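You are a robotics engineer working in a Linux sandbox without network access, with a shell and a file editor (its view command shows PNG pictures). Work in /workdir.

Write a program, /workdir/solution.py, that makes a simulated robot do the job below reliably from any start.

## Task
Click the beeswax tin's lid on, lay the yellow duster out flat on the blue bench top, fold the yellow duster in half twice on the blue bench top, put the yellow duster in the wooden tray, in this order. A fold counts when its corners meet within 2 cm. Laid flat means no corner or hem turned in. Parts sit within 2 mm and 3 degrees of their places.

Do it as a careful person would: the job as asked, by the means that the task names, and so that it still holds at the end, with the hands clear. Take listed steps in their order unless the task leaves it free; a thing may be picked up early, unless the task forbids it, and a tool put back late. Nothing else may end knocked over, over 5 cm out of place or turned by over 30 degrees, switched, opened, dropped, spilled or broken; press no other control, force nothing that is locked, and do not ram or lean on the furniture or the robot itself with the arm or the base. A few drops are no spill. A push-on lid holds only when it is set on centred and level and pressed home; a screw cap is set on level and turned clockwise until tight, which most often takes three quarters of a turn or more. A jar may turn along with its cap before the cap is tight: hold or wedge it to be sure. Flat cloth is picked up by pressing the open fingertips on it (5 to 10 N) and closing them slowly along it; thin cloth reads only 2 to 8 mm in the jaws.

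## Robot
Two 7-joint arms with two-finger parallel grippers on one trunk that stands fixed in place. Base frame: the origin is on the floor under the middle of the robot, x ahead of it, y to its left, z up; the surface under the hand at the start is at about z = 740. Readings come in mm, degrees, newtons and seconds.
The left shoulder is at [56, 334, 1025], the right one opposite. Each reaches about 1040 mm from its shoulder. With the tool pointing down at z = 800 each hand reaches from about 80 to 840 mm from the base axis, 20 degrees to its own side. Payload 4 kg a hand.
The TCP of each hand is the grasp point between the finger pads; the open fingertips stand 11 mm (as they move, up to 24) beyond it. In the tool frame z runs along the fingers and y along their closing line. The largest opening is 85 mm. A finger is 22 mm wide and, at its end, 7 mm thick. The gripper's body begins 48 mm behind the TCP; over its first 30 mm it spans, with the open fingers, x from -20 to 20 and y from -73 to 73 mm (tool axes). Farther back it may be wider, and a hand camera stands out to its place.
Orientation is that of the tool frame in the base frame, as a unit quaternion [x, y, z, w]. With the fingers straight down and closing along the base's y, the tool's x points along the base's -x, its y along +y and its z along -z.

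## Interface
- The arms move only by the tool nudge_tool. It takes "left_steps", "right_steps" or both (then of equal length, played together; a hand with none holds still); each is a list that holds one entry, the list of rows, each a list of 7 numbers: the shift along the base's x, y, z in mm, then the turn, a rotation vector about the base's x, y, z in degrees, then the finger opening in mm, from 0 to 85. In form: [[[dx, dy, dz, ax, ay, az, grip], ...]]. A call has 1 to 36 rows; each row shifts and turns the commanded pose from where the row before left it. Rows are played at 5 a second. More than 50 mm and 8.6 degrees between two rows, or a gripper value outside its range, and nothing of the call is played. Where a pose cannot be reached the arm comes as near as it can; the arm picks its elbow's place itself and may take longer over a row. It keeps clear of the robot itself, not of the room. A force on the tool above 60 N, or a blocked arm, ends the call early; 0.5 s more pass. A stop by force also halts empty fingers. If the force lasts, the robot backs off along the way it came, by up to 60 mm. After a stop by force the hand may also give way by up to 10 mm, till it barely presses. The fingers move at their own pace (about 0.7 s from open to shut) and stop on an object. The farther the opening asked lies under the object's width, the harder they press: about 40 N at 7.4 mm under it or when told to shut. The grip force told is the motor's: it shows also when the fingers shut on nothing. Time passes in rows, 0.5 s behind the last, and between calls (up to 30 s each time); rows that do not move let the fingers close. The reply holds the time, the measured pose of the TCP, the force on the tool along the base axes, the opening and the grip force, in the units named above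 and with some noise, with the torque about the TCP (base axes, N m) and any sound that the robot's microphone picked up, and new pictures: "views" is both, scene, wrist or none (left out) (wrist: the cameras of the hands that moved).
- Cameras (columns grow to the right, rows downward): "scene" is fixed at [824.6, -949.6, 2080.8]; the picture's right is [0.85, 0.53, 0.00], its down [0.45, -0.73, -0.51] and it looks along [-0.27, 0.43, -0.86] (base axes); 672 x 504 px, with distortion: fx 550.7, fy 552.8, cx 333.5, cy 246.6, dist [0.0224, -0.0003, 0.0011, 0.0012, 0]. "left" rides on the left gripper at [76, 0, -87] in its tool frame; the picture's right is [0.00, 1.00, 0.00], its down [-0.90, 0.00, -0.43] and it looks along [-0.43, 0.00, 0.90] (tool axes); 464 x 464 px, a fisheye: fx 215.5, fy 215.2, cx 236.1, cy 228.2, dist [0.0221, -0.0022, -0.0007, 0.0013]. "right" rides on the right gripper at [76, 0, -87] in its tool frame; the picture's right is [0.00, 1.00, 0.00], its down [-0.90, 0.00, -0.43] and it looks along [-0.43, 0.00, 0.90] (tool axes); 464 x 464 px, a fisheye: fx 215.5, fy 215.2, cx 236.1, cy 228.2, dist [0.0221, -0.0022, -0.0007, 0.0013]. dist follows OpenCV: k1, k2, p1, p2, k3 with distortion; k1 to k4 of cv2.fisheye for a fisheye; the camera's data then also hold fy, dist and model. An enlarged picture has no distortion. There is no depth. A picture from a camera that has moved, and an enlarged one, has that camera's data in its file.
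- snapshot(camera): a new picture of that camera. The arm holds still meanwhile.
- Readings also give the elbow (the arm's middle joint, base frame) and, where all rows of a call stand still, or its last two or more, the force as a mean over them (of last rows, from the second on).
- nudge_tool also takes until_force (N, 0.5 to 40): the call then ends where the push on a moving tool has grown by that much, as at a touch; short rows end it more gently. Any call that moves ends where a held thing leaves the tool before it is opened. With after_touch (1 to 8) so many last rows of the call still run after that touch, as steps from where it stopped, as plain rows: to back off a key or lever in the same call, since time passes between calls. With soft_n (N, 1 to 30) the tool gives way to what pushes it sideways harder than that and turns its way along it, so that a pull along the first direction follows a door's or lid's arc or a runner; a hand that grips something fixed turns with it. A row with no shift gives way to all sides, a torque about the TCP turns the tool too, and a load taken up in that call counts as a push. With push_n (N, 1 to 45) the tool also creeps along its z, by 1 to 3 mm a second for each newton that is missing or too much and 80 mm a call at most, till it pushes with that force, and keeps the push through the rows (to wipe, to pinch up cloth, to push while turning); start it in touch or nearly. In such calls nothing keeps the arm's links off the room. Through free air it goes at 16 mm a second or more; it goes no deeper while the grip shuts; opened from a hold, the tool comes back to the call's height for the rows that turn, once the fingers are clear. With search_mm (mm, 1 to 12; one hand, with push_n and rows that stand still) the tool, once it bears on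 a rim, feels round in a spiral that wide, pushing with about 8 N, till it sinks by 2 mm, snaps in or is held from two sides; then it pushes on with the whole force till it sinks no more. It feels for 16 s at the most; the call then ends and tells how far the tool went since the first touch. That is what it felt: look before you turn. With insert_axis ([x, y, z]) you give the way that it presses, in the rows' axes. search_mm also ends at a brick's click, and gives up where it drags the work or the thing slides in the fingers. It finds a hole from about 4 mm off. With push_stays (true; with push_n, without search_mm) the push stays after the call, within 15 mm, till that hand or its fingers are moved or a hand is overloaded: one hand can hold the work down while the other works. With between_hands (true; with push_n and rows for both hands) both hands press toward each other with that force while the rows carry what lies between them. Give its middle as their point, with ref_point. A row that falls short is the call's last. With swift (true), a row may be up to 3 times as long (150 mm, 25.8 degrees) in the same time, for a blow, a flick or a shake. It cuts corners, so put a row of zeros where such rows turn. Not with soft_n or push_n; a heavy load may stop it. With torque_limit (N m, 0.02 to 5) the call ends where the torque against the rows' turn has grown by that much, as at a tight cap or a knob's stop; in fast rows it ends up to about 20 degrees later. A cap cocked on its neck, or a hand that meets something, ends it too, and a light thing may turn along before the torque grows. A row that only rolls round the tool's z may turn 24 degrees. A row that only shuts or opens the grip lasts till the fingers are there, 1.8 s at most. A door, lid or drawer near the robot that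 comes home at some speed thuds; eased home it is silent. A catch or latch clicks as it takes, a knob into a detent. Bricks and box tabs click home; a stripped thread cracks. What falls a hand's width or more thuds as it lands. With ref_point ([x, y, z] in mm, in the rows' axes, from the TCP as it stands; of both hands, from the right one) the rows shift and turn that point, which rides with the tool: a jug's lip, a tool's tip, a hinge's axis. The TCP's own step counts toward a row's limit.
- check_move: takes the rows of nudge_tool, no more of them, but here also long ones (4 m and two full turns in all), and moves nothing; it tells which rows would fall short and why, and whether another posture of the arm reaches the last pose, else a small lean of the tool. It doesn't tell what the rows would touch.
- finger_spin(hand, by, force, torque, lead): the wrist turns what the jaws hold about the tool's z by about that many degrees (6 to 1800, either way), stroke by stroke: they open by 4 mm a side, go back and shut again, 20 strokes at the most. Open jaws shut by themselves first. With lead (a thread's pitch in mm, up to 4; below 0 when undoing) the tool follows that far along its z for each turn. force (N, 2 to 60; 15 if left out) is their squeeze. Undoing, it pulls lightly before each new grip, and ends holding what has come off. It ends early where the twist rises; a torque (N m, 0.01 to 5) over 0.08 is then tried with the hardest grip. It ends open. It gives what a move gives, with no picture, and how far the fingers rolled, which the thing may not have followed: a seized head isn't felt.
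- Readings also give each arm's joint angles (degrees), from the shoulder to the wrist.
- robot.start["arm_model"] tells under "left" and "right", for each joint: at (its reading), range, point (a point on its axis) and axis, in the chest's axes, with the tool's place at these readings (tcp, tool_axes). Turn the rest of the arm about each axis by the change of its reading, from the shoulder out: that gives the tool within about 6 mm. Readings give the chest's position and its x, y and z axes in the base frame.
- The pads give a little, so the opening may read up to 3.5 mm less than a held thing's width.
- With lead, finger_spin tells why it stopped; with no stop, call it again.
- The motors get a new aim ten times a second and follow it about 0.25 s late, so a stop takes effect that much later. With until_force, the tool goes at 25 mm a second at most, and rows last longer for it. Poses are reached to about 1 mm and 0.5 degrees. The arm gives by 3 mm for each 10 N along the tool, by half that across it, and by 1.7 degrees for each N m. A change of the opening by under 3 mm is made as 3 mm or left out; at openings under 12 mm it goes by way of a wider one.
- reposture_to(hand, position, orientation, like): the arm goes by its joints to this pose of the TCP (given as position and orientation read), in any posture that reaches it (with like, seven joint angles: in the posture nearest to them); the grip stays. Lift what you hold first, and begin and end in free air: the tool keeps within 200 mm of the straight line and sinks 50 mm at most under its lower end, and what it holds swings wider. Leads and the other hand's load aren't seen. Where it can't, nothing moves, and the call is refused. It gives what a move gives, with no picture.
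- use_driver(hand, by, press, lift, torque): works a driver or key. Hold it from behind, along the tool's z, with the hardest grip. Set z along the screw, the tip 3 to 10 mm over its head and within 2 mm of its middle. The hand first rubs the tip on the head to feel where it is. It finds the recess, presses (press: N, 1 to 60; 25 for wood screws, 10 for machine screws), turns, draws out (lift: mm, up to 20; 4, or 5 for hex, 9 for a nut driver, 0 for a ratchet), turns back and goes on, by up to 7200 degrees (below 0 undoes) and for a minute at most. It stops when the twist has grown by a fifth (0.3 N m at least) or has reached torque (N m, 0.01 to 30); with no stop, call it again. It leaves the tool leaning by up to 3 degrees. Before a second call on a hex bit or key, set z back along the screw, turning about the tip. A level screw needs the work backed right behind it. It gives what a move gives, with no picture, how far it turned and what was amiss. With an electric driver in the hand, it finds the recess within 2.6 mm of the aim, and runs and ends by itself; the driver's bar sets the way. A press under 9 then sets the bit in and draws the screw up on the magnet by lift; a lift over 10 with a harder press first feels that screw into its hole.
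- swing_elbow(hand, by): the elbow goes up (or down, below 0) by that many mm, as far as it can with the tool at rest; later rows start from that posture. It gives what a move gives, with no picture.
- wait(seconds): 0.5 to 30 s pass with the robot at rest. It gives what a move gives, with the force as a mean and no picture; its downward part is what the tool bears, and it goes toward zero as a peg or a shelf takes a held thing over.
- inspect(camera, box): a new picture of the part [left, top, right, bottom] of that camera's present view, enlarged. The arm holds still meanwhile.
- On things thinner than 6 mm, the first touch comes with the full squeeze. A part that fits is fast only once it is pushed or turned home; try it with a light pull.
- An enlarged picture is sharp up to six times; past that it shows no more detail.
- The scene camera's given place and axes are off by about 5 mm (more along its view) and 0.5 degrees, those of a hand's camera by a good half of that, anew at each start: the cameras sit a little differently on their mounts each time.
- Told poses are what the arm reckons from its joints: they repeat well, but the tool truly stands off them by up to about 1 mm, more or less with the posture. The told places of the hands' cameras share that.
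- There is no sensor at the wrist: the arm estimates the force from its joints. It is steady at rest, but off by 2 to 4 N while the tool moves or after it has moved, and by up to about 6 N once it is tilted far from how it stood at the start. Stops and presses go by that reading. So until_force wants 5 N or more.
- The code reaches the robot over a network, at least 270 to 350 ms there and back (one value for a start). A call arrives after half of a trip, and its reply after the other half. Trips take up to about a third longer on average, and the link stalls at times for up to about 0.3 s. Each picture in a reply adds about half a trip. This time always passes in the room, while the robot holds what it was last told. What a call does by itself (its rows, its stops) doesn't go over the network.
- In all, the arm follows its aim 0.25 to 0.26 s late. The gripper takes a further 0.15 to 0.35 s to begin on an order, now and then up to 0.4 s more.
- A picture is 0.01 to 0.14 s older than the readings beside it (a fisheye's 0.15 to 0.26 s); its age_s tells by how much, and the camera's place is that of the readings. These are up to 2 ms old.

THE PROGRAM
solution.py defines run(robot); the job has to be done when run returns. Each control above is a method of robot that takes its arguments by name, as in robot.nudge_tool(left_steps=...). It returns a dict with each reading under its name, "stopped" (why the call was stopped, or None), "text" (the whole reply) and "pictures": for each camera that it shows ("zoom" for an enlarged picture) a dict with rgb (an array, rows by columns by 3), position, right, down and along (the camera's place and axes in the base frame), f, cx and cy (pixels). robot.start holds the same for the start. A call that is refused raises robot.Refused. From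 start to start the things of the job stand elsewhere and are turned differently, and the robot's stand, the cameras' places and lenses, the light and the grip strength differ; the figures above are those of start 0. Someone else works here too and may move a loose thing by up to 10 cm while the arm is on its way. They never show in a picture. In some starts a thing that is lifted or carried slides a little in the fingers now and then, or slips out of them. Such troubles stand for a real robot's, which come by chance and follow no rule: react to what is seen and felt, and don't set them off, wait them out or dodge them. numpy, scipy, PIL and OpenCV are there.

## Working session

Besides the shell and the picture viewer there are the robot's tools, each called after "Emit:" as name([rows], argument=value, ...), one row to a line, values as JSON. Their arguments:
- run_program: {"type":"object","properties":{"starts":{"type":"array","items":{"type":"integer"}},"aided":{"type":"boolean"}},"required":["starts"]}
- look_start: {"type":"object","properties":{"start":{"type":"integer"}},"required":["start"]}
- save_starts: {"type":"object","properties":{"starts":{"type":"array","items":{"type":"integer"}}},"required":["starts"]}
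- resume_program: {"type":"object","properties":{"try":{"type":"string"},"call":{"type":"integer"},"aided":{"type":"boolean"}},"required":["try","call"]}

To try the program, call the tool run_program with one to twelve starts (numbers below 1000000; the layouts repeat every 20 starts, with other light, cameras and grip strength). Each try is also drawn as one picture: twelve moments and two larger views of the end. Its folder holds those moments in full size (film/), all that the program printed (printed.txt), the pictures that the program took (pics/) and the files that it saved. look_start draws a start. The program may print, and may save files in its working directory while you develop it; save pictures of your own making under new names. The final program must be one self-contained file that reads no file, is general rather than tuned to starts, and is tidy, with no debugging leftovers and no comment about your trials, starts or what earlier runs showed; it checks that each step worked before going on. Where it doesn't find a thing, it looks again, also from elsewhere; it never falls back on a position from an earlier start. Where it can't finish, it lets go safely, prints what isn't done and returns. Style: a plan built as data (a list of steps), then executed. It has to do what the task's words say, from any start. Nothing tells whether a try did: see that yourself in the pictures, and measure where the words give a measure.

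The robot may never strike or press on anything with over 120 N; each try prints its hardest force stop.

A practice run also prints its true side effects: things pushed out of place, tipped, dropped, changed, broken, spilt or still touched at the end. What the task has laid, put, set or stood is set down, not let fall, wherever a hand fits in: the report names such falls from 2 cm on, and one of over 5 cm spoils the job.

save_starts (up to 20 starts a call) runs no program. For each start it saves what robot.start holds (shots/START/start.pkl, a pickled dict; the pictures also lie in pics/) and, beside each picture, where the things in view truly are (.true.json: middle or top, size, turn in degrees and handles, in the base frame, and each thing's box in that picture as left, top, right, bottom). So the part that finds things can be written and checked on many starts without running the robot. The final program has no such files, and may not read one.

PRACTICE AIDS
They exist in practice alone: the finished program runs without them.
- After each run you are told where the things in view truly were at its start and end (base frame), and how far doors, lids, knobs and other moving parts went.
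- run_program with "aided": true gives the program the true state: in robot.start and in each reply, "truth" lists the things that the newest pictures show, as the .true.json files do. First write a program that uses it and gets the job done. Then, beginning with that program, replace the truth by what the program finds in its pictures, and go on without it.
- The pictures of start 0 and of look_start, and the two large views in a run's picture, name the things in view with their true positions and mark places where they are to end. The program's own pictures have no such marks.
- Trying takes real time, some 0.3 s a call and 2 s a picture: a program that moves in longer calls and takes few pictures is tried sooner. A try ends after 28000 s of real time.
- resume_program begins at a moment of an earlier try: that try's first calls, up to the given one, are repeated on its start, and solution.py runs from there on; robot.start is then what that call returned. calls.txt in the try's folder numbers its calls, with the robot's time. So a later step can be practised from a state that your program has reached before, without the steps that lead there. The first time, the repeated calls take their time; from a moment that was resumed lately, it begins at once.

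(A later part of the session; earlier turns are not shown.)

```bash
cd /workdir/dev; cat sm.py; python3 sm.py '047_start*'
```

```text
import sys,re,glob
def summ(r):
    out=[]; t=0; cur=None; last=None; gaps=''
    for l in open(f'/workdir/runs/{r}/log.txt'):
        m=re.search(r' t=([\d.]+)',l)
        if m: t=float(m.group(1))
        if 'SEEN' in l:
            m=re.search(r'x(\d+)_look #(\d+) area (\S+) hemmed (\S+) flaps (\[.*?\]) flat (\d) once (\d) twice (\d) \[(.*?)\]',l)
            cur=f"{int(m[1]):2d} #{m[2]} t{t:.0f} A{m[3]} h{m[4]} {m[6]}{m[7]}{m[8]} fl{m[5].replace(' ','')} s{','.join('%.0f'%float(v) for v in m[9].split())}"; out.append(cur); want=True
        elif 'cloth [[' in l and out:
            d=l.split('DIST')[1].strip().replace(' ',''); o=re.search(r'open (\S+)',l)[1]
            if want: out[-1]+=f' | o{o} {d}'; want=False
        elif 'IN TRAY True' in l: out[-1]+=' IN TRAY'
        elif 'VARIANT' in l: out[-1]+=' '+l.split()[1].upper()
        elif 'CARRY' in l and out:
            n=l.count('bite'); w=re.search(r'width (\d+)',l)[1]; k=l.split()[1]
            out[-1]+=f" => {k if k!='spread' else 'pair'+w if n==2 else 'tip'} tn{re.search(r'turn (\S+)',l)[1]}"; hands=[h[0] for h in ('left','right') if h+' bite' in l]; gaps=''; mark=len(out[-1])
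        elif 'STRETCH' in l: out[-1]+=(' taut' if 'True' in l else ' slack')+l.split()[-1]
        elif 'LAY forward' in l: out[-1]+=' FWD'
        elif 'REPOSTURE' in l and out: out[-1]+=' (rp)'
        elif l.startswith('[pinch]') and out:
            g=dict(zip('lr',re.findall(r' g(\S+)',l))); out[-1]=out[-1][:mark]+' g'+' '.join(f"{g[h].split('/')[0]}/{float(g[h].split('/')[1]):.0f}" for h in hands)
        elif 'SETBACK' in l:
            s=' !'+l.split('Setback:')[-1].strip()[:40]
            if not out: out.append('')
            if not out[-1].endswith(s): out[-1]+=s
        elif 'left the tool' in l and out: out[-1]+=' LEFT'
    print('=====',r); print('\n'.join(out))
for a in sys.argv[1:]:
    for d in sorted(glob.glob(f'/workdir/runs/{a}'),key=lambda d:int(d.split('start')[-1])): summ(d.split('/')[-1])
===== 047_start64
 !stopped in row 2 (left hand): the held t
 1 #61 t91 A0.23 h0.61 000 fl[53,33,27,21] s201,166,124,149 | o0.21 [112,167,74,136,89,229] => tip tn99 g3.1/22
 2 #78 t126 A0.51 h0.41 000 fl[] s353,142,402,59 | o0.48 [285,214,222,163,87,436] => tip tn0 g2.9/22
 3 #97 t165 A0.52 h0.43 000 fl[89] s299,162,319,140 | o0.48 [117,122,238,241,7,353] => pair129 tn-58 g4.1/21 2.4/22 taut157 (rp) (rp)
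 4 #121 t234 A0.80 h0.71 000 fl[11] s293,335,198,336 | o0.76 [107,305,260,331,345,370] => pair217 tn-5 g2.4/22 2.4/22 taut217 FWD
 5 #145 t272 A0.81 h0.70 000 fl[] s298,262,324,276 | o0.78 [315,275,286,253,428,357] => slide_in tn0
 6 #159 t291 A1.00 h0.92 000 fl[] s302,329,323,321 | o0.94 [317,324,297,287,474,386] => pair313 tn-2 g2.4/22 3.1/22 LEFT (rp)
 7 #185 t344 A0.35 h0.42 000 fl[52,27] s139,317,60,335 | o0.33 [249,31,53,297,273,53] => pair262 tn-89 g6.5/11 3.6/22 taut258
 8 #206 t390 A0.30 h0.17 000 fl[] s397,9,391,10 | o0.29 [270,58,59,314,322,53] => tip tn-18 g6.5/17
 9 #223 t422 A0.36 h0.30 000 fl[] s354,28,409,148 | o0.34 [271,170,120,305,423,88] => tip tn-125 g3.1/22
10 #240 t453 A0.39 h0.33 000 fl[37] s433,20,436,14 | o0.38 [209,243,314,136,438,126] => pair138 tn-52 g6.7/11 3.1/8 taut184 (rp)
11 #261 t505 A0.38 h0.58 000 fl[48,41,34,17] s392,161,308,73 | o0.36 [312,120,286,148,389,186] => pair322 tn16 g1.7/22 2.4/22
12 #279 t547 A0.48 h0.63 000 fl[54,44] s312,263,421,35 | o0.46 [323,257,267,165,429,204] => pair142 tn53 g5.3/15 3.1/22 taut194
13 #302 t599 A0.34 h0.66 000 fl[61,32,32,23] s166,221,266,162 | o0.32 [265,168,258,169,154,260] => tip tn-110 g3.1/22
14 #321 t636 A0.51 h0.53 000 fl[68] s346,216,217,168 | o0.47 [93,100,299,296,99,375] => pair293 tn-10 g2.9/21 2.4/22
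15 #341 t678 A0.46 h0.65 000 fl[41,39,31,17] s276,286,346,64 | o0.43 [270,275,261,279,20,370] => pair133 tn45 g2.4/22 4.1/22 taut129
16 #359 t716 A0.39 h0.56 000 fl[76,34,25] s310,250,224,99 | o0.36 [268,275,231,209,27,306] => pair264 tn35 g11.3/22 2.9/22 slack280
17 #380 t764 A0.41 h0.48 000 fl[] s313,49,289,257 | o0.39 [221,215,303,115,195,321]
===== 047_start65
 1 #51 t77 A0.22 h0.47 000 fl[50,49,41] s188,137,120,153 | o0.22 [108,161,99,126,79,224] => tip tn90 g3.1/44
 2 #68 t110 A0.41 h0.42 000 fl[] s414,121,338,38 | o0.4 [267,179,236,148,89,414] => tip tn40 g2.8/44
 3 #85 t144 A0.45 h0.74 000 fl[82,70,42,16] s331,106,330,73 | o0.44 [172,82,274,287,119,330] => pair269 tn-16 g4.0/15 4.0/44
 4 #104 t182 A0.37 h0.54 000 fl[72] s371,62,393,3 | o0.36 [109,163,292,296,69,388] => pair303 tn28 g3.1/10 2.8/11
 5 #122 t219 A0.47 h0.58 000 fl[26] s75,278,368,281 | o0.45 [310,287,317,268,67,325] => pair165 tn-48 g2.8/9 4.7/27 taut156 (rp)
 6 #143 t265 A0.43 h0.45 000 fl[85,83,13] s65,293,272,294 | o0.41 [241,259,265,132,137,328] => pair180 tn105 g2.5/19 2.5/44 taut219
 7 #165 t309 A0.70 h0.64 000 fl[83] s250,300,283,212 | o0.67 [99,189,301,266,254,315] => pair185 tn-70 g2.5/44 2.5/44 taut181
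 8 #188 t352 A0.75 h0.53 000 fl[36] s276,274,286,294 | o0.72 [232,265,275,260,364,364] => pair225 tn89 g1.9/44 2.5/44 taut222 FWD
 9 #210 t391 A0.83 h0.81 000 fl[] s327,264,325,264 | o0.82 [273,323,284,324,442,411] => slide_in tn0
10 #224 t410 A1.04 h1.00 100 fl[] s327,332,327,332 | o1.0 [334,333,329,325,477,456] => smooth tn0
11 #243 t445 A0.34 h0.70 000 fl[27,25,25] s241,83,259,154 | o0.33 [97,172,279,238,90,157] => pair181 tn63 g3.1/44 1.6/43 taut271
12 #262 t487 A0.49 h0.72 000 fl[] s308,320,287,70 | o0.47 [89,250,316,245,163,263] => pair197 tn-58 g2.5/44 2.5/18 taut185
13 #281 t526 A0.87 h0.68 000 fl[49] s325,294,304,267 | o0.83 [324,245,282,233,405,364] => pair285 tn6 g2.5/18 2.8/12 FWD (rp)
14 #302 t566 A0.82 h0.77 000 fl[] s327,261,329,256 | o0.82 [310,279,328,270,435,407] => slide_in tn0
15 #316 t586 A1.03 h1.00 000 fl[] s328,320,326,329 | o1.0 [318,321,330,332,479,439] => pair289 tn91 g5.6/8 7.1/26 FWD
16 #336 t621 A0.80 h0.77 000 fl[] s329,261,329,247 | o0.81 [273,313,264,329,428,407] => slide_in tn0
17 #350 t640 A1.04 h1.00 100 fl[] s333,322,330,330 | o1.0 [328,323,329,329,477,447] => smooth tn0
18 #371 t674 A0.36 h0.71 000 fl[31,22] s12,280,186,296 | o0.35 [53,165,298,228,184,184] => pair172 tn-72 g1.6/44 1.6/44 slack280
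19 #392 t721 A0.82 h0.74 000 fl[68,14] s328,255,324,285 | o0.8 [214,303,258,329,422,363]
===== 047_start66
 1 #51 t76 A0.24 h0.46 000 fl[63,15] s166,175,131,172 | o0.23 [76,154,95,153,89,227] => tip tn107 g3.9/32
 2 #68 t108 A0.35 h0.67 000 fl[37,31] s356,78,389,30 | o0.34 [274,270,245,137,198,405] => pair172 tn-53 g1.6/10 3.9/32 taut235 LEFT
 3 #90 t153 A0.42 h0.40 000 fl[] s120,432,33,359 | o0.41 [169,184,263,263,28,418] => pair136 tn40 g4.4/32 11.7/30 LEFT taut189
 4 #111 t194 A0.33 h0.47 000 fl[69,55,54] s200,121,227,135 | o0.3 [54,86,218,207,51,156] => tip tn120 g2.3/31
 5 #130 t228 A0.42 h0.45 000 fl[76,43,38] s370,75,336,57 | o0.4 [142,104,287,270,45,376] => pair148 tn64 g2.3/31 2.1/32 taut259
 6 #149 t271 A0.88 h0.95 000 fl[] s333,274,290,323 | o0.85 [276,320,336,265,432,411] => pair289 tn-4 g2.3/32 2.3/32 FWD (rp)
 7 #170 t314 A0.82 h0.73 000 fl[] s327,261,323,256 | o0.8 [313,266,329,286,428,417] => slide_in tn0
 8 #184 t332 A1.03 h1.00 100 fl[] s333,330,324,322 | o1.0 [314,321,333,331,472,445] => smooth tn0
 9 #202 t362 A1.04 h1.00 100 fl[] s334,329,331,334 | o1.0 [330,333,334,327,471,465] => fold_once tn1 g2.3/32 2.3/32
10 #222 t398 A0.52 h0.69 000 fl[22,20] s358,146,328,139 | o0.52 [332,35,336,30,357,310] => pair293 tn5 g3.1/31 10.4/31
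11 #242 t435 A0.55 h0.61 000 fl[60] s267,291,336,119 | o0.55 [270,58,327,266,321,283] => pair229 tn-63 g2.3/31 2.3/11 taut223
12 #261 t472 A0.82 h0.56 000 fl[33] s295,299,297,290 | o0.8 [263,265,288,274,382,387] => pair225 tn1 g6.0/10 2.3/32 taut221 FWD
13 #283 t511 A0.82 h0.74 000 fl[] s325,270,331,257 | o0.82 [278,318,278,335,432,426] => slide_in tn0
14 #297 t531 A1.04 h1.00 100 fl[] s330,333,338,335 | o1.0 [335,330,336,336,473,473] => smooth tn0
15 #315 t561 A1.04 h1.00 100 fl[] s334,332,335,338 | o1.0 [336,335,335,335,473,476] => fold_once tn-2 g2.3/32 2.3/33
16 #335 t599 A0.52 h0.68 010 fl[] s335,167,335,167 | o0.52 [4,334,2,337,336,335] => fold_again tn-90 g4.4/31 3.9/32
17 #356 t640 A0.27 h0.53 001 fl[] s167,167,162,170 | o0.26 [15,25,4,14,12,28] => put_away tn-91 g13.3/32
18 #376 t674 A0.25 h0.54 001 fl[] s163,138,169,175 | o0.24 [12,15,7,8,9,19] IN TRAY
===== 047_start67
 1 #50 t76 A0.23 h0.47 000 fl[54,18] s161,186,126,141 | o0.22 [112,166,67,72,83,181] => tip tn-75 g2.9/42 (rp)
 2 #69 t116 A0.32 h0.63 000 fl[55,14,10] s310,34,310,106 | o0.3 [37,165,122,267,179,240] => tip tn-125 g2.0/42
 3 #88 t151 A0.44 h0.90 000 fl[46] s392,34,376,99 | o0.43 [314,166,157,272,409,179] => pair281 tn4 g24.9/0 27.9/0 !the pinch did not take the cloth well
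 4 #102 t172 A0.41 h0.91 000 fl[51] s388,25,360,112 | o0.41 [312,157,153,257,399,163] => pair261 tn4 g3.3/42 3.3/13 taut246
 5 #121 t211 A0.41 h0.67 000 fl[71] s370,25,431,92 | o0.4 [295,208,162,284,433,167] => tip tn125 g2.0/33
 6 #138 t244 A0.40 h0.47 000 fl[23] s307,34,421,198 | o0.4 [259,173,293,195,397,120] => pair144 tn84 g2.0/41 2.9/13 taut265
 7 #157 t289 A1.01 h0.99 000 fl[15] s321,303,318,330 | o0.97 [311,311,294,280,449,394] => pair293 tn85 g2.9/13 3.3/11 FWD
 8 #177 t325 A0.81 h0.77 000 fl[] s327,267,306,254 | o0.8 [309,288,308,256,420,398] => slide_in tn0
 9 #191 t344 A1.04 h1.00 000 fl[] s334,322,310,334 | o1.0 [319,314,308,307,468,412] => pair305 tn-3 g2.0/41 2.9/16 !stopped in row 13 (right hand): the forc
10 #213 t398 A0.19 h0.49 000 fl[47,13] s169,90,166,129 | o0.2 [125,97,79,127,168,56] => tip tn-45 g3.3/42
11 #230 t429 A0.43 h0.67 000 fl[78,39] s304,122,288,136 | o0.42 [70,224,116,298,189,320] => pair193 tn-17 g2.9/17 4.4/11 taut196
12 #249 t468 A0.43 h0.63 000 fl[81] s339,44,334,151 | o0.4 [148,165,185,291,220,318] => pair130 tn-19 g2.9/8 2.4/42 taut254
13 #268 t513 A0.98 h0.96 000 fl[] s329,312,292,321 | o0.93 [294,301,298,330,442,422] => pair285 tn-8 g2.4/42 2.4/42 FWD
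14 #289 t551 A0.82 h0.74 000 fl[] s332,261,325,260 | o0.82 [268,326,271,324,422,423] => slide_in tn0
15 #303 t570 A1.04 h1.00 100 fl[] s330,329,326,334 | o1.0 [334,328,333,332,470,468] => smooth tn0
16 #321 t600 A1.03 h1.00 100 fl[] s327,328,330,333 | o0.99 [335,333,330,330,470,469] => fold_once tn0 g2.4/15 2.4/42
17 #341 t638 A0.53 h0.68 010 fl[] s336,167,335,170 | o0.52 [3,336,5,332,336,332] => fold_again tn-89 g3.5/42 4.0/41
18 #362 t680 A0.28 h0.58 000 fl[32,20] s195,140,163,159 | o0.27 [8,35,2,43,42,37] => tip tn120 g4.0/12
19 #379 t714 A0.30 h0.62 000 fl[20,19] s212,150,150,165 | o0.29 [179,31,6,205,205,34] => tip tn90 g2.4/42 (rp)
20 #400 t763 A0.32 h0.51 000 fl[49] s281,98,310,110 | o0.31 [209,65,241,104,227,211]
===== 047_start68
 !the tin or its lid is not where it was s
 1 #58 t85 A0.22 h0.56 000 fl[52,41] s195,166,122,152 | o0.22 [113,156,105,133,74,243] => tip tn97 g2.3/25
 2 #75 t119 A0.49 h0.58 000 fl[] s370,80,389,25 | o0.47 [201,139,273,216,68,412] => pair250 tn3 g3.7/25 2.8/11 slack280
 3 #94 t158 A0.69 h0.75 000 fl[] s323,297,328,159 | o0.67 [326,111,313,312,225,406] => pair277 tn32 g2.3/24 2.3/26 FWD (rp)
 4 #117 t201 A0.84 h0.81 000 fl[] s331,277,326,262 | o0.83 [323,268,330,286,439,417] => slide_in tn0
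 5 #135 t223 A1.04 h1.00 100 fl[] s327,335,330,334 | o1.0 [329,337,331,335,473,470] => smooth tn0
 6 #153 t255 A1.04 h1.00 100 fl[] s329,332,336,330 | o1.0 [330,334,335,334,472,471] => fold_once tn-3 g2.3/24 2.3/25
 7 #171 t290 A0.55 h0.68 000 fl[21,17] s327,167,332,178 | o0.51 [330,69,338,21,359,309] => pair190 tn-57 !something hard lies under the fingers
 8 #192 t319 A0.40 h0.27 000 fl[16] s306,84,300,163 | o0.51 [330,69,338,21,359,309] => tip tn165 g2.3/10
 9 #209 t357 A0.40 h0.33 000 fl[] s290,96,266,179 | o0.38 [162,83,180,163,112,263] => tip tn85 g3.2/10
10 #226 t388 A0.53 h0.19 000 fl[54] s300,182,252,195 | o0.5 [171,183,221,284,80,394] => pair174 tn-46 g13.1/25 2.8/25 taut272 (rp)
11 #248 t441 A0.97 h0.95 000 fl[] s327,302,328,314 | o0.94 [298,317,331,318,468,424] => pair245 tn86 !stopped in row 2 (left hand): the arm wa
12 #257 t452 A0.97 h0.97 000 fl[] s328,303,330,317 | o0.94 [298,317,331,318,468,424] => pair205 tn-2 g2.3/25 2.3/11 taut222 FWD (rp)
13 #280 t502 A0.26 h0.54 000 fl[] s112,244,122,236 | o0.76 [313,274,328,278,437,409] => tip tn-180 g2.1/25
14 #295 t541 A0.28 h0.29 000 fl[20] s210,116,243,98 | o0.26 [87,58,77,126,138,91] => tip tn-170 g2.3/25
15 #314 t578 A0.35 h0.38 000 fl[] s262,161,335,55 | o0.33 [170,88,240,195,138,318] => tip tn153 g4.4/16
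16 #331 t613 A0.59 h0.48 000 fl[] s316,194,334,144 | o0.56 [122,273,115,260,153,382] => pair125 tn-33 g2.3/25 3.2/25 taut120
17 #352 t654 A0.67 h0.71 000 fl[59,16] s177,301,199,287 | o0.64 [154,188,246,285,271,335] => pair263 tn89 g6.0/3 2.3/24 taut245
18 #377 t712 A0.85 h0.57 000 fl[47] s275,298,297,331 | o0.8 [267,226,307,268,340,413] => pair262 tn81 g2.1/25 2.3/25 taut257 FWD
19 #397 t748 A0.57 h0.60 010 fl[] s338,182,318,175 | o0.64 [319,75,306,174,303,357]
===== 047_start69
 1 #49 t75 A0.23 h0.42 000 fl[57] s199,169,126,153 | o0.21 [124,168,95,118,90,230] => tip tn20 g2.4/31
 2 #66 t108 A0.41 h0.73 000 fl[65,15] s281,144,274,159 | o0.38 [75,309,103,278,296,314] => pair219 tn14 g2.7/8 2.0/11 taut249
 3 #85 t148 A0.95 h0.75 000 fl[34] s339,304,333,296 | o0.9 [273,336,261,293,423,401] => pair297 tn2 g2.4/30 2.4/31 FWD
 4 #106 t185 A0.86 h0.74 000 fl[] s334,272,330,267 | o0.83 [283,331,282,325,434,432] => slide_in tn0
 5 #120 t203 A1.07 h1.00 100 fl[] s335,338,330,337 | o1.0 [334,333,334,327,470,470] => smooth tn0
 6 #138 t234 A1.07 h1.00 100 fl[] s335,338,329,338 | o1.0 [335,333,334,327,470,470] => fold_once tn-1 g2.4/30 2.4/31
 7 #156 t268 A0.54 h0.68 010 fl[] s342,168,338,168 | o0.52 [5,334,4,331,334,331] => fold_again tn-89 g4.4/30 3.7/31
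 8 #177 t309 A0.28 h0.53 001 fl[10] s166,164,167,174 | o0.26 [11,13,7,15,19,11] => tip tn-60 g3.1/31
 9 #194 t347 A0.27 h0.49 001 fl[] s170,165,156,168 | o0.26 [20,39,36,20,25,37] => tip tn-86 g2.4/12
10 #212 t381 A0.42 h0.53 000 fl[] s204,193,264,139 | o0.39 [221,50,172,53,180,220] => pair121 tn34 g7.5/20 2.4/30 taut127 (rp)
11 #233 t429 A0.71 h0.69 000 fl[69] s274,282,257,224 | o0.64 [252,231,176,200,249,346] => pair197 tn24 g2.4/12 2.4/31 taut247 FWD
12 #253 t468 A0.85 h0.74 000 fl[] s330,264,325,278 | o0.82 [309,281,319,269,430,404] => slide_in tn0
13 #267 t486 A1.07 h1.00 000 fl[] s326,337,319,338 | o1.0 [318,326,313,314,472,424] => pair277 tn-87 g2.4/31 2.4/31 FWD
14 #288 t523 A0.80 h0.73 000 fl[] s334,250,336,242 | o0.79 [266,332,254,318,430,402] => slide_in tn0 (rp)
15 #304 t553 A1.07 h1.00 100 fl[] s334,337,331,333 | o1.0 [329,332,334,327,471,464] => smooth tn0
16 #322 t584 A1.03 h0.84 000 fl[] s333,319,335,322 | o0.99 [325,335,323,320,466,455] => slide_in tn0
17 #336 t602 A1.01 h1.00 000 fl[] s320,320,330,332 | o0.95 [327,331,322,317,446,471] => pair289 tn8 g2.4/31 2.4/31 FWD
18 #357 t641 A0.83 h0.74 000 fl[] s330,269,333,266 | o0.81 [284,327,284,325,428,437] => slide_in tn0
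19 #371 t660 A1.06 h1.00 100 fl[] s338,334,334,342 | o0.99 [334,332,328,326,465,469] => smooth tn0
20 #389 t693 A1.00 h1.00 000 fl[] s328,331,336,326 | o0.94 [322,324,323,324,442,472] => pair285 tn-87 g2.4/31 2.7/10 FWD
21 #408 t728 A0.79 h0.73 000 fl[] s334,256,319,254 | o0.76 [321,269,314,259,422,403]
===== 047_start70
 1 #53 t82 A0.23 h0.48 000 fl[59,38,21] s195,175,115,137 | o0.21 [102,159,61,75,79,175] => tip tn96 g4.4/35
 2 #70 t115 A0.45 h0.47 000 fl[12] s367,109,294,53 | o0.42 [69,217,140,241,150,308] => tip tn38 g2.7/35
 3 #87 t151 A0.51 h0.66 000 fl[85,56] s344,150,233,224 | o0.48 [21,234,178,275,226,268] => pair189 tn37 g2.3/35 4.8/10 taut236 (rp) (rp)
 4 #109 t212 A0.55 h0.67 000 fl[63,18,16] s262,142,295,295 | o0.51 [36,265,268,319,279,317] => pair233 tn63 g2.3/34 2.3/35 taut217
 5 #130 t254 A0.84 h0.71 000 fl[33] s264,302,333,293 | o0.79 [261,256,310,269,413,358] => pair221 tn7 g2.3/34 2.3/35 taut275 FWD
 6 #152 t297 A0.85 h0.76 000 fl[] s336,271,331,262 | o0.82 [322,269,328,278,434,415] => slide_in tn0
 7 #166 t317 A1.07 h1.00 100 fl[] s337,337,333,335 | o1.0 [332,329,328,336,477,460] => smooth tn0
 8 #184 t348 A1.07 h1.00 100 fl[] s338,337,334,334 | o1.0 [334,329,331,334,476,463] => fold_once tn-2 g2.3/35 2.3/35
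 9 #202 t384 A0.54 h0.68 010 fl[] s342,170,339,167 | o0.5 [333,9,334,5,338,329] => fold_again tn-90 g3.1/35 4.0/35
10 #223 t425 A0.28 h0.55 001 fl[22] s168,159,165,189 | o0.26 [57,76,18,30,20,75] => tip tn-101 g10.1/29
11 #242 t460 A0.41 h0.49 000 fl[] s329,156,249,154 | o0.39 [51,161,92,219,211,178] => pair197 tn-44 g3.6/35 3.6/10 taut236
12 #261 t501 A0.89 h0.92 000 fl[] s334,338,291,238 | o0.82 [314,328,237,233,403,370] => pair289 tn17 g2.3/34 2.3/35 FWD
13 #280 t537 A0.86 h0.79 000 fl[] s336,274,321,266 | o0.84 [286,329,280,311,434,419] => slide_in tn0
14 #294 t557 A1.06 h1.00 100 fl[] s334,338,321,332 | o1.0 [333,333,325,312,472,449] => smooth tn0
15 #312 t588 A1.07 h1.00 100 fl[] s338,336,330,339 | o1.0 [332,334,335,327,472,467] => fold_once tn-1 g2.3/35 2.3/35
16 #330 t624 A0.54 h0.68 010 fl[] s338,170,335,169 | o0.5 [10,332,4,336,339,329] => fold_again tn-90 g3.6/35 3.6/35
17 #349 t664 A0.27 h0.55 001 fl[] s167,160,170,168 | o0.25 [12,15,9,9,16,12] => put_away tn-88 g10.5/29
18 #371 t701 A0.26 h0.55 001 fl[22] s154,152,173,168 | o0.24 [22,13,4,9,12,15] => tip tn30 g2.1/34 (rp)
19 #391 t746 A0.53 h0.41 000 fl[93] s304,112,232,245 | o0.49 [150,180,128,90,66,226]
===== 047_start71
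 !the lid did not go home
 1 #99 t143 A0.23 h0.46 000 fl[27,24,17] s186,142,117,172 | o0.22 [99,207,76,156,128,242] => tip tn106 g3.6/34
 2 #116 t178 A0.32 h0.33 000 fl[46,40] s286,179,371,41 | o0.31 [284,304,151,116,90,400] => tip tn-10 g3.2/34
 3 #133 t212 A0.46 h0.69 000 fl[19] s262,69,410,276 | o0.44 [266,148,297,320,129,391] => pair237 tn67 g2.8/34 2.8/16 taut249
 4 #154 t258 A0.59 h0.60 000 fl[41,30] s208,271,271,233 | o0.57 [278,212,115,254,224,325] => pair209 tn-72 g2.4/34 2.4/34 taut200
 5 #175 t298 A0.73 h0.59 000 fl[38,32,15,13] s250,307,290,298 | o0.71 [312,200,276,258,409,325] => pair233 tn-88 g2.4/34 2.0/34 taut229 FWD
 6 #197 t336 A0.73 h0.62 000 fl[] s300,243,329,251 | o0.73 [329,277,291,235,423,378] => slide_in tn0
 7 #211 t355 A0.97 h0.89 000 fl[] s299,326,332,335 | o0.94 [334,336,268,332,470,426] => pair289 tn-89 g2.4/34 2.4/33 FWD
 8 #232 t392 A0.78 h0.73 000 fl[] s332,247,330,251 | o0.79 [272,331,282,329,434,428] => slide_in tn0
 9 #246 t410 A1.04 h1.00 100 fl[] s334,334,327,334 | o0.99 [336,334,334,328,473,469] => smooth tn0 (rp)
10 #266 t450 A1.04 h1.00 100 fl[] s334,334,326,331 | o1.0 [336,334,333,330,472,470] => fold_once tn-0 g2.0/34 2.8/9
11 #286 t487 A0.51 h0.68 000 fl[27,26,18] s334,161,330,164 | o0.51 [26,335,3,332,333,333] => pair293 tn-5 g5.2/21 2.4/34
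12 #306 t524 A0.55 h0.61 000 fl[54] s273,219,335,122 | o0.53 [250,323,7,297,297,325] => pair225 tn-57 g2.4/33 2.4/34 taut215 (rp)
13 #330 t577 A0.83 h0.56 000 fl[33] s300,301,292,294 | o0.81 [269,304,268,267,381,401] => pair229 tn2 g2.4/34 2.8/34 taut225 FWD
14 #352 t617 A0.76 h0.51 000 fl[] s294,278,297,271 | o0.75 [285,261,267,287,388,390] => slide_in tn0
15 #366 t634 A0.94 h0.75 000 fl[] s301,339,297,331 | o0.9 [286,319,269,336,432,427] => pair289 tn90 g2.4/34 2.4/34 FWD
16 #387 t674 A0.85 h0.74 000 fl[] s326,277,314,268 | o0.86 [287,313,283,327,439,418] => slide_in tn0
17 #401 t693 A1.04 h1.00 100 fl[] s333,331,329,330 | o1.0 [329,329,336,335,475,464] => smooth tn0
18 #419 t725 A1.04 h1.00 100 fl[] s331,334,331,334 | o1.0 [334,334,336,335,475,472] => fold_once tn-1 g2.4/34 2.4/34
19 #437 t762 A0.52 h0.68 010 fl[] s335,166,331,168 | o0.52 [5,335,3,334,336,333] => fold_again tn-90 g4.4/34 4.0/34
20 #456 t799 A0.26 h0.52 001 fl[16] s165,170,160,165 | o0.26 [10,2,16,10,12,16] => put_away tn-85 g7.2/30
21 #476 t833 A0.24 h0.57 001 fl[15,10] s161,135,159,169 | o0.23 [8,1,11,11,9,11] IN TRAY
===== 047_start72
 1 #53 t81 A0.23 h0.63 000 fl[49,33,31,21] s179,173,117,142 | o0.23 [106,159,90,128,70,233] => tip tn92 g2.7/29
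 2 #70 t114 A0.33 h0.34 000 fl[37] s304,160,338,15 | o0.32 [279,299,37,86,101,269] => pair133 tn-9 g3.1/34 2.7/17 taut131
 3 #91 t155 A0.44 h0.57 000 fl[38,20] s211,292,204,135 | o0.43 [142,248,289,69,298,195] => pair209 tn-64 g2.7/34 2.4/35 slack282 (rp)
 4 #113 t205 A0.72 h0.72 000 fl[114] s328,316,352,156 | o0.71 [327,307,297,173,456,181] => pair285 tn28 g2.7/15 2.4/34 FWD
 5 #132 t240 A0.81 h0.74 000 fl[] s327,262,322,262 | o0.82 [330,285,329,282,438,432] => slide_in tn0
 6 #146 t260 A1.01 h1.00 100 fl[] s327,329,322,333 | o1.0 [332,329,330,336,474,465] => smooth tn0
 7 #164 t292 A1.01 h1.00 100 fl[] s331,325,326,330 | o1.0 [333,330,331,336,474,466] => fold_once tn0 g2.4/34 2.4/34
 8 #182 t322 A0.51 h0.68 010 fl[] s331,165,331,166 | o0.51 [334,11,335,4,337,332] => fold_again tn-89 g6.1/35 3.7/34
 9 #203 t362 A0.25 h0.55 001 fl[] s169,155,166,148 | o0.25 [18,12,7,9,11,15] => put_away tn-92 g4.8/35
10 #222 t394 A0.25 h0.55 001 fl[18] s157,149,161,174 | o0.24 [21,21,5,4,5,21] => tip tn30 g2.0/35
11 #240 t434 A0.39 h0.60 000 fl[65,56,50,36,32,17] s216,118,267,163 | o0.39 [152,163,92,104,59,249] => pair146 tn-31 g3.1/10 4.1/10 taut182
12 #261 t477 A0.32 h0.45 000 fl[64,20] s283,96,295,30 | o0.32 [85,120,77,132,64,196] => tip tn50 g2.4/11
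13 #278 t513 A0.42 h0.54 000 fl[30] s373,173,308,42 | o0.42 [105,288,269,119,371,104] => tip tn30 g2.0/32
14 #295 t548 A0.31 h0.38 000 fl[52,47,34,22] s406,29,406,14 | o0.32 [181,229,149,255,393,84] => tip tn-120 g1.7/35
15 #314 t587 A0.30 h0.46 000 fl[49] s294,119,330,78 | o0.3 [98,245,317,42,337,79] => tip tn-110 g4.1/11
16 #331 t622 A0.39 h0.61 000 fl[67,20] s349,80,283,89 | o0.39 [74,225,260,57,295,49] => pair169 tn-14 g3.7/35 1.4/35 LEFT taut212
17 #353 t667 A0.30 h0.72 000 fl[34,31,20,12] s252,120,200,107 | o0.3 [195,180,154,92,202,106] => tip tn80 g2.0/35 (rp)
18 #372 t713 A0.45 h0.58 000 fl[] s410,54,374,71 | o0.45 [296,185,220,194,414,138] => pair158 tn43 g2.0/35 2.7/35 taut254
19 #393 t759 A0.86 h0.75 000 fl[42] s312,275,329,281 | o0.85 [248,310,244,309,423,365]
===== 047_start73
 1 #56 t84 A0.22 h0.48 000 fl[58] s160,152,125,130 | o0.2 [114,144,97,94,84,200] => tip tn91 g3.6/41
 2 #73 t116 A0.46 h0.45 000 fl[] s392,109,334,65 | o0.43 [282,231,185,157,64,413] => pair112 tn40 g3.2/10 2.9/42 taut146
 3 #93 t160 A0.79 h0.67 000 fl[] s291,298,224,297 | o0.74 [248,277,111,294,283,366] => pair237 tn91 g2.3/42 2.3/42 taut232 FWD (rp)
 4 #118 t212 A0.71 h0.68 000 fl[] s310,237,341,226 | o0.71 [265,336,263,323,420,423] => slide_in tn0
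 5 #132 t232 A1.04 h0.96 000 fl[] s333,334,340,326 | o0.99 [332,334,325,333,472,465] => pair273 tn-2 g2.3/42 2.3/42 FWD (rp)
 6 #155 t278 A0.82 h0.73 000 fl[] s333,255,338,266 | o0.81 [278,335,283,323,430,434] => slide_in tn0
 7 #169 t298 A1.06 h1.00 100 fl[] s334,337,338,338 | o1.0 [331,334,335,332,473,469] => smooth tn0
 8 #187 t331 A1.06 h1.00 100 fl[] s336,334,338,338 | o1.0 [332,335,334,332,472,470] => fold_once tn1 g2.3/42 2.3/12
 9 #206 t372 A0.53 h0.68 010 fl[] s339,165,338,167 | o0.51 [2,337,8,332,336,333] => fold_again tn-90 g3.6/42 3.6/42
10 #227 t415 A0.28 h0.55 001 fl[] s169,158,162,167 | o0.26 [16,17,21,19,7,34] => tip tn125 g3.6/12 (rp)
11 #247 t456 A0.39 h0.61 000 fl[] s276,68,336,144 | o0.38 [26,226,90,268,236,267] => pair189 tn-3 g10.8/32 2.3/42 taut172
12 #268 t498 A0.38 h0.48 000 fl[53] s315,124,297,86 | o0.36 [42,227,37,218,189,258] => tip tn50 g2.3/42
13 #287 t531 A0.46 h0.65 000 fl[] s327,114,328,160 | o0.43 [45,326,30,306,296,338] => pair281 tn-9 g2.3/42 2.9/10
14 #307 t570 A1.02 h1.00 100 fl[] s338,326,329,325 | o0.97 [326,325,322,335,462,463] => smooth tn0
15 #325 t600 A1.04 h1.00 100 fl[] s334,335,330,327 | o0.99 [332,329,324,334,464,469] => fold_once tn-1 g2.9/19 2.3/12
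16 #344 t638 A0.53 h0.69 000 fl[18,10,10] s334,167,329,164 | o0.5 [9,335,18,334,326,343] => pair301 tn3 g2.3/42 3.2/41
17 #364 t676 A0.57 h0.65 000 fl[35,34] s266,132,333,290 | o0.56 [20,325,259,318,314,334] => pair229 tn64 g4.3/10 2.3/41 taut240
18 #383 t714 A0.84 h0.55 000 fl[33] s302,305,302,297 | o0.8 [268,270,268,292,376,399] => pair233 tn3 g2.3/11 2.3/42 taut227 FWD
19 #405 t754 A0.73 h0.53 000 fl[] s294,265,301,255 | o0.72 [268,279,303,231,374,388]
===== 047_start74
 1 #54 t80 A0.22 h0.51 000 fl[55] s175,157,117,159 | o0.22 [101,164,64,80,85,179] => tip tn97 g3.6/41 (rp)
 2 #73 t120 A0.31 h0.58 000 fl[17] s363,44,374,39 | o0.31 [244,283,121,132,74,376] => tip tn170 g2.4/40
 3 #90 t154 A0.56 h0.50 000 fl[102] s198,176,321,325 | o0.55 [224,123,308,245,114,430] => pair265 tn14 g2.4/40 2.0/41
 4 #108 t190 A0.59 h0.70 000 fl[94,50] s253,128,325,307 | o0.57 [160,256,304,273,113,388] => pair209 tn-40 g2.8/8 2.4/41 slack279 (rp)
 5 #129 t237 A0.91 h0.75 000 fl[33] s325,295,327,295 | o0.9 [267,330,268,331,430,420] => pair278 tn-3 g2.4/13 2.8/9 FWD
 6 #148 t272 A0.81 h0.74 000 fl[] s323,262,329,263 | o0.82 [282,334,278,327,437,429] => slide_in tn0
 7 #162 t290 A1.02 h1.00 100 fl[] s323,330,330,330 | o1.0 [337,335,335,331,475,472] => smooth tn0
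 8 #180 t321 A1.02 h1.00 100 fl[] s326,327,330,330 | o1.0 [336,335,334,331,474,471] => fold_once tn0 g2.4/41 2.4/41
 9 #200 t359 A0.52 h0.69 000 fl[27,19] s333,164,330,159 | o0.53 [34,339,23,332,354,317] => pair293 tn-7 g6.8/15 2.4/41
10 #220 t395 A0.53 h0.61 000 fl[59,59,48] s256,267,342,127 | o0.53 [266,289,19,327,345,282] => pair197 tn-55 g2.4/41 2.4/41 taut187
11 #241 t437 A0.80 h0.56 000 fl[32] s294,329,265,295 | o0.79 [235,271,267,331,405,375] => pair229 tn-87 g2.0/41 2.0/40 taut242 FWD (rp) (rp)
12 #269 t499 A0.63 h0.51 000 fl[] s283,216,268,258 | o0.66 [182,291,283,252,330,365] => slide_in tn0
13 #283 t518 A0.87 h0.73 000 fl[] s296,316,265,326 | o0.86 [269,266,333,254,363,428] => pair281 tn-85 g2.4/18 2.4/40 FWD
14 #304 t555 A0.73 h0.73 000 fl[] s323,238,327,235 | o0.76 [334,263,324,261,418,423] => slide_in tn0
15 #318 t575 A1.01 h1.00 100 fl[] s325,329,329,327 | o1.0 [335,334,330,336,471,473] => smooth tn0
16 #336 t608 A1.01 h1.00 100 fl[] s326,328,327,329 | o1.0 [336,334,331,336,472,473] => fold_once tn-0 g2.4/40 2.4/41
17 #354 t642 A0.51 h0.68 010 fl[] s326,165,331,163 | o0.53 [337,2,330,10,336,331] => fold_again tn-91 g4.0/40 3.6/41
18 #373 t677 A0.26 h0.55 001 fl[15] s154,155,161,169 | o0.26 [2,10,11,19,10,20] => put_away tn-88 g10.4/37
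19 #392 t711 A0.25 h0.56 001 fl[29] s159,136,168,168 | o0.24 [11,4,33,19,14,30] => tip tn30 g2.0/41
20 #410 t744 A0.52 h0.42 000 fl[103,74] s149,283,235,205 | o0.5 [58,59,177,161,71,211]
===== 047_start75
 1 #52 t78 A0.24 h0.51 001 fl[61] s167,158,137,164 | o0.23 [79,152,98,160,83,232] => tip tn45 g4.8/35
 2 #69 t113 A0.35 h0.66 000 fl[48] s318,91,285,106 | o0.34 [227,313,102,95,144,316] => pair163 tn-50 g1.7/35 3.1/15 taut229
 3 #87 t155 A0.73 h0.56 000 fl[33,19] s257,290,279,298 | o0.71 [232,274,192,271,311,376] => pair233 tn90 g2.1/34 2.3/35 taut225 FWD
 4 #108 t195 A0.80 h0.74 000 fl[] s304,265,303,263 | o0.79 [265,303,280,279,410,387] => slide_in tn0
 5 #122 t215 A1.03 h0.98 000 fl[] s327,332,317,321 | o1.0 [306,306,337,331,471,432] => pair241 tn-1 g2.1/35 2.3/35 taut239 FWD
 6 #142 t250 A0.79 h0.76 000 fl[] s331,235,326,265 | o0.8 [294,317,270,331,416,439] => slide_in tn0
 7 #156 t268 A1.03 h1.00 000 fl[] s317,332,330,326 | o1.0 [315,316,336,333,469,449] => pair256 tn95 g2.3/8 3.1/11 taut261 FWD
 8 #176 t308 A0.84 h0.74 000 fl[] s328,274,334,263 | o0.84 [311,295,336,269,422,435] => slide_in tn0
 9 #190 t327 A1.04 h0.99 100 fl[] s320,321,333,334 | o1.0 [315,319,336,334,471,451] => smooth tn0
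10 #208 t359 A1.04 h0.99 100 fl[] s322,323,333,329 | o1.0 [319,322,335,330,469,454] => slide_in tn0
11 #222 t379 A1.04 h1.00 100 fl[] s324,322,333,334 | o1.0 [318,321,336,335,473,453] => smooth tn0
12 #240 t411 A1.04 h0.99 100 fl[] s324,326,331,330 | o1.0 [319,322,336,331,470,454] => slide_in tn0
13 #254 t430 A1.04 h1.00 100 fl[] s325,321,333,334 | o1.0 [318,320,336,335,472,452] => smooth tn0
14 #272 t460 A0.91 h0.79 000 fl[10,10,10] s322,315,314,299 | o0.89 [313,309,316,302,430,443] => slide_in tn0
15 #286 t478 A0.98 h0.88 000 fl[18,11,10,10,10] s307,314,322,333 | o0.92 [283,308,326,336,461,421] => pair289 tn87 g2.1/34 2.3/35 FWD
16 #307 t518 A0.82 h0.74 000 fl[] s326,256,328,263 | o0.81 [265,322,272,322,429,408] => slide_in tn0
17 #321 t537 A1.04 h1.00 100 fl[] s330,324,326,334 | o1.0 [322,321,335,330,472,452] => smooth tn0
18 #339 t570 A1.03 h1.00 100 fl[] s331,328,325,330 | o1.0 [321,321,332,333,470,453] => pair285 tn-1 g1.7/35 2.3/35 FWD LEFT
19 #363 t612 A0.47 h0.49 000 fl[53,23] s87,267,224,327 | o0.43 [272,266,126,180,139,389] => tip tn-70 g2.3/34
20 #382 t646 A0.61 h0.81 000 fl[] s347,84,328,127 | o0.59 [109,165,213,300,132,372] => pair217 tn-44 g2.3/35 2.3/9 taut205
21 #405 t689 A0.56 h0.58 000 fl[72,58] s255,271,289,163 | o0.53 [126,235,253,280,283,342] => pair181 tn-57 g2.3/35 2.3/34 taut200
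22 #425 t731 A0.82 h0.54 000 fl[36] s282,291,298,300 | o0.79 [249,256,264,259,381,344]
```

```bash
cd /workdir/dev; python3 t20.py 047
```

```text
047_start66 009 fold 1: top-bottom x 2 => 35
047_start66 015 fold 1: top-bottom x 0 => 2
047_start66 016   fold 2 length [  7.  10.  -1. -16.] out [-4. -4.  4.  4.] z [744. 741. 741. 741.] => 28 seen 10
047_start66 017      tray turn -91 length [  2.   7.   1. -11.] out [-4. -2.  4.  2.] change [-5. -3.  2.  5.] side change [ 1.  2. -1. -2.] z [751. 746. 746. 746.] => 19 seen 11
047_start67 016 fold 1: top-bottom x -0 => 4
047_start67 017   fold 2 length [ 4.  6. -2. -8.] out [-20. -18.  16.  21.] z [749. 748. 744. 741.] => 43 seen 63
047_start68 006 fold 1: top-bottom x -34 => 69
047_start69 006 fold 1: top-bottom x -2 => 4
047_start69 007   fold 2 length [ 3. 10. -5. -8.] out [ 2. -3. -2.  4.] z [748. 741. 742. 741.] => 19 seen 16
047_start70 008 fold 1: top-bottom x 2 => 7
047_start70 009   fold 2 length [  4.  24.  24. -51.] out [ 10. -12.   6.  -6.] z [742. 743. 741. 741.] => 76 seen 36
047_start70 015 fold 1: top-bottom x -2 => 8
047_start70 016   fold 2 length [ 2.  8. -0. -8.] out [ 2.  0. -4.  2.] z [752. 742. 741. 741.] => 16 seen 10
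047_start70 017      tray turn -88 length [-10.  10.   1.  -2.] out [ 2. -2. -2.  2.] change [-11.   3.   2.   7.] side change [ 0. -2.  2. -0.] z [756. 747. 747. 746.] => 22 seen 19
047_start71 010 fold 1: top-bottom x 12 => 26
047_start71 018 fold 1: top-bottom x -2 => 3
047_start71 019   fold 2 length [-10.   5.   5.  -1.] out [ 2. -2. -2.  2.] z [746. 750. 748. 741.] => 16 seen 11
047_start71 020      tray turn -85 length [-8.  4.  4.  0.] out [-2. -2. -0.  4.] change [ 2. -2. -2.  1.] side change [-4.  1.  2.  1.] z [752. 753. 752. 746.] => 11 seen 12
047_start72 007 fold 1: top-bottom x -2 => 4
047_start72 008   fold 2 length [ 2.  4. -0. -6.] out [ 1.  1. -4.  2.] z [756. 744. 742. 741.] => 18 seen 2
047_start72 009      tray turn -92 length [-9.  5.  3.  1.] out [-0.  2. -2.  0.] change [-11.   1.   3.   8.] side change [-2.  1.  2. -1.] z [764. 748. 747. 746.] => 21 seen 21
047_start73 008 fold 1: top-bottom x 1 => 4
047_start73 009   fold 2 length [  0.  12.   4. -17.] out [ -1. -11.   4.   7.] z [744. 744. 741. 741.] => 34 seen 20
047_start73 015 fold 1: top-bottom x 8 => 17
047_start74 008 fold 1: top-bottom x 14 => 34
047_start74 016 fold 1: top-bottom x -3 => 8
047_start74 017   fold 2 length [-10.   6.   7.  -3.] out [ 6. -4. -2.  0.] z [749. 744. 742. 742.] => 20 seen 10
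047_start74 018      tray turn -88 length [-20.  -2.   9.  12.] out [ 0.  0. -2.  1.] change [-10.  -8.   2.  15.] side change [-6.  4.  1.  1.] z [756. 751. 749. 748.] => 33 seen 69
```

```bash
cd /workdir/dev; cat t21.py; python3 t21.py 047_start66:9,10 047_start68:6,7 047_start71:10,11 047_start74:8,9 047_start73:15,16 047_start65:10,11
```

```text
from ld import *
ims=[];Ls=[]
for spec in sys.argv[1:]:
  for f in files(spec):
    D,B,T=ld(f); c=np.array(T['yellow duster']['own_corners']); v=D.view
    im=v.rgb.copy(); px=lambda p:tuple(int(a) for a in np.round((np.asarray(p)[:2]-v.low)/v.step))
    for i,p in enumerate(c): cv2.circle(im,px(p),2,(0,0,0) if i%2==0 else (255,255,255),-1)
    ims.append(up(im)); Ls.append(lab(f)+' d%.0f z%s'%(norm(c[1]-c[3]),(c[:,2]-740).astype(int).tolist()))
grid(ims,4,(440,440),Ls)
```

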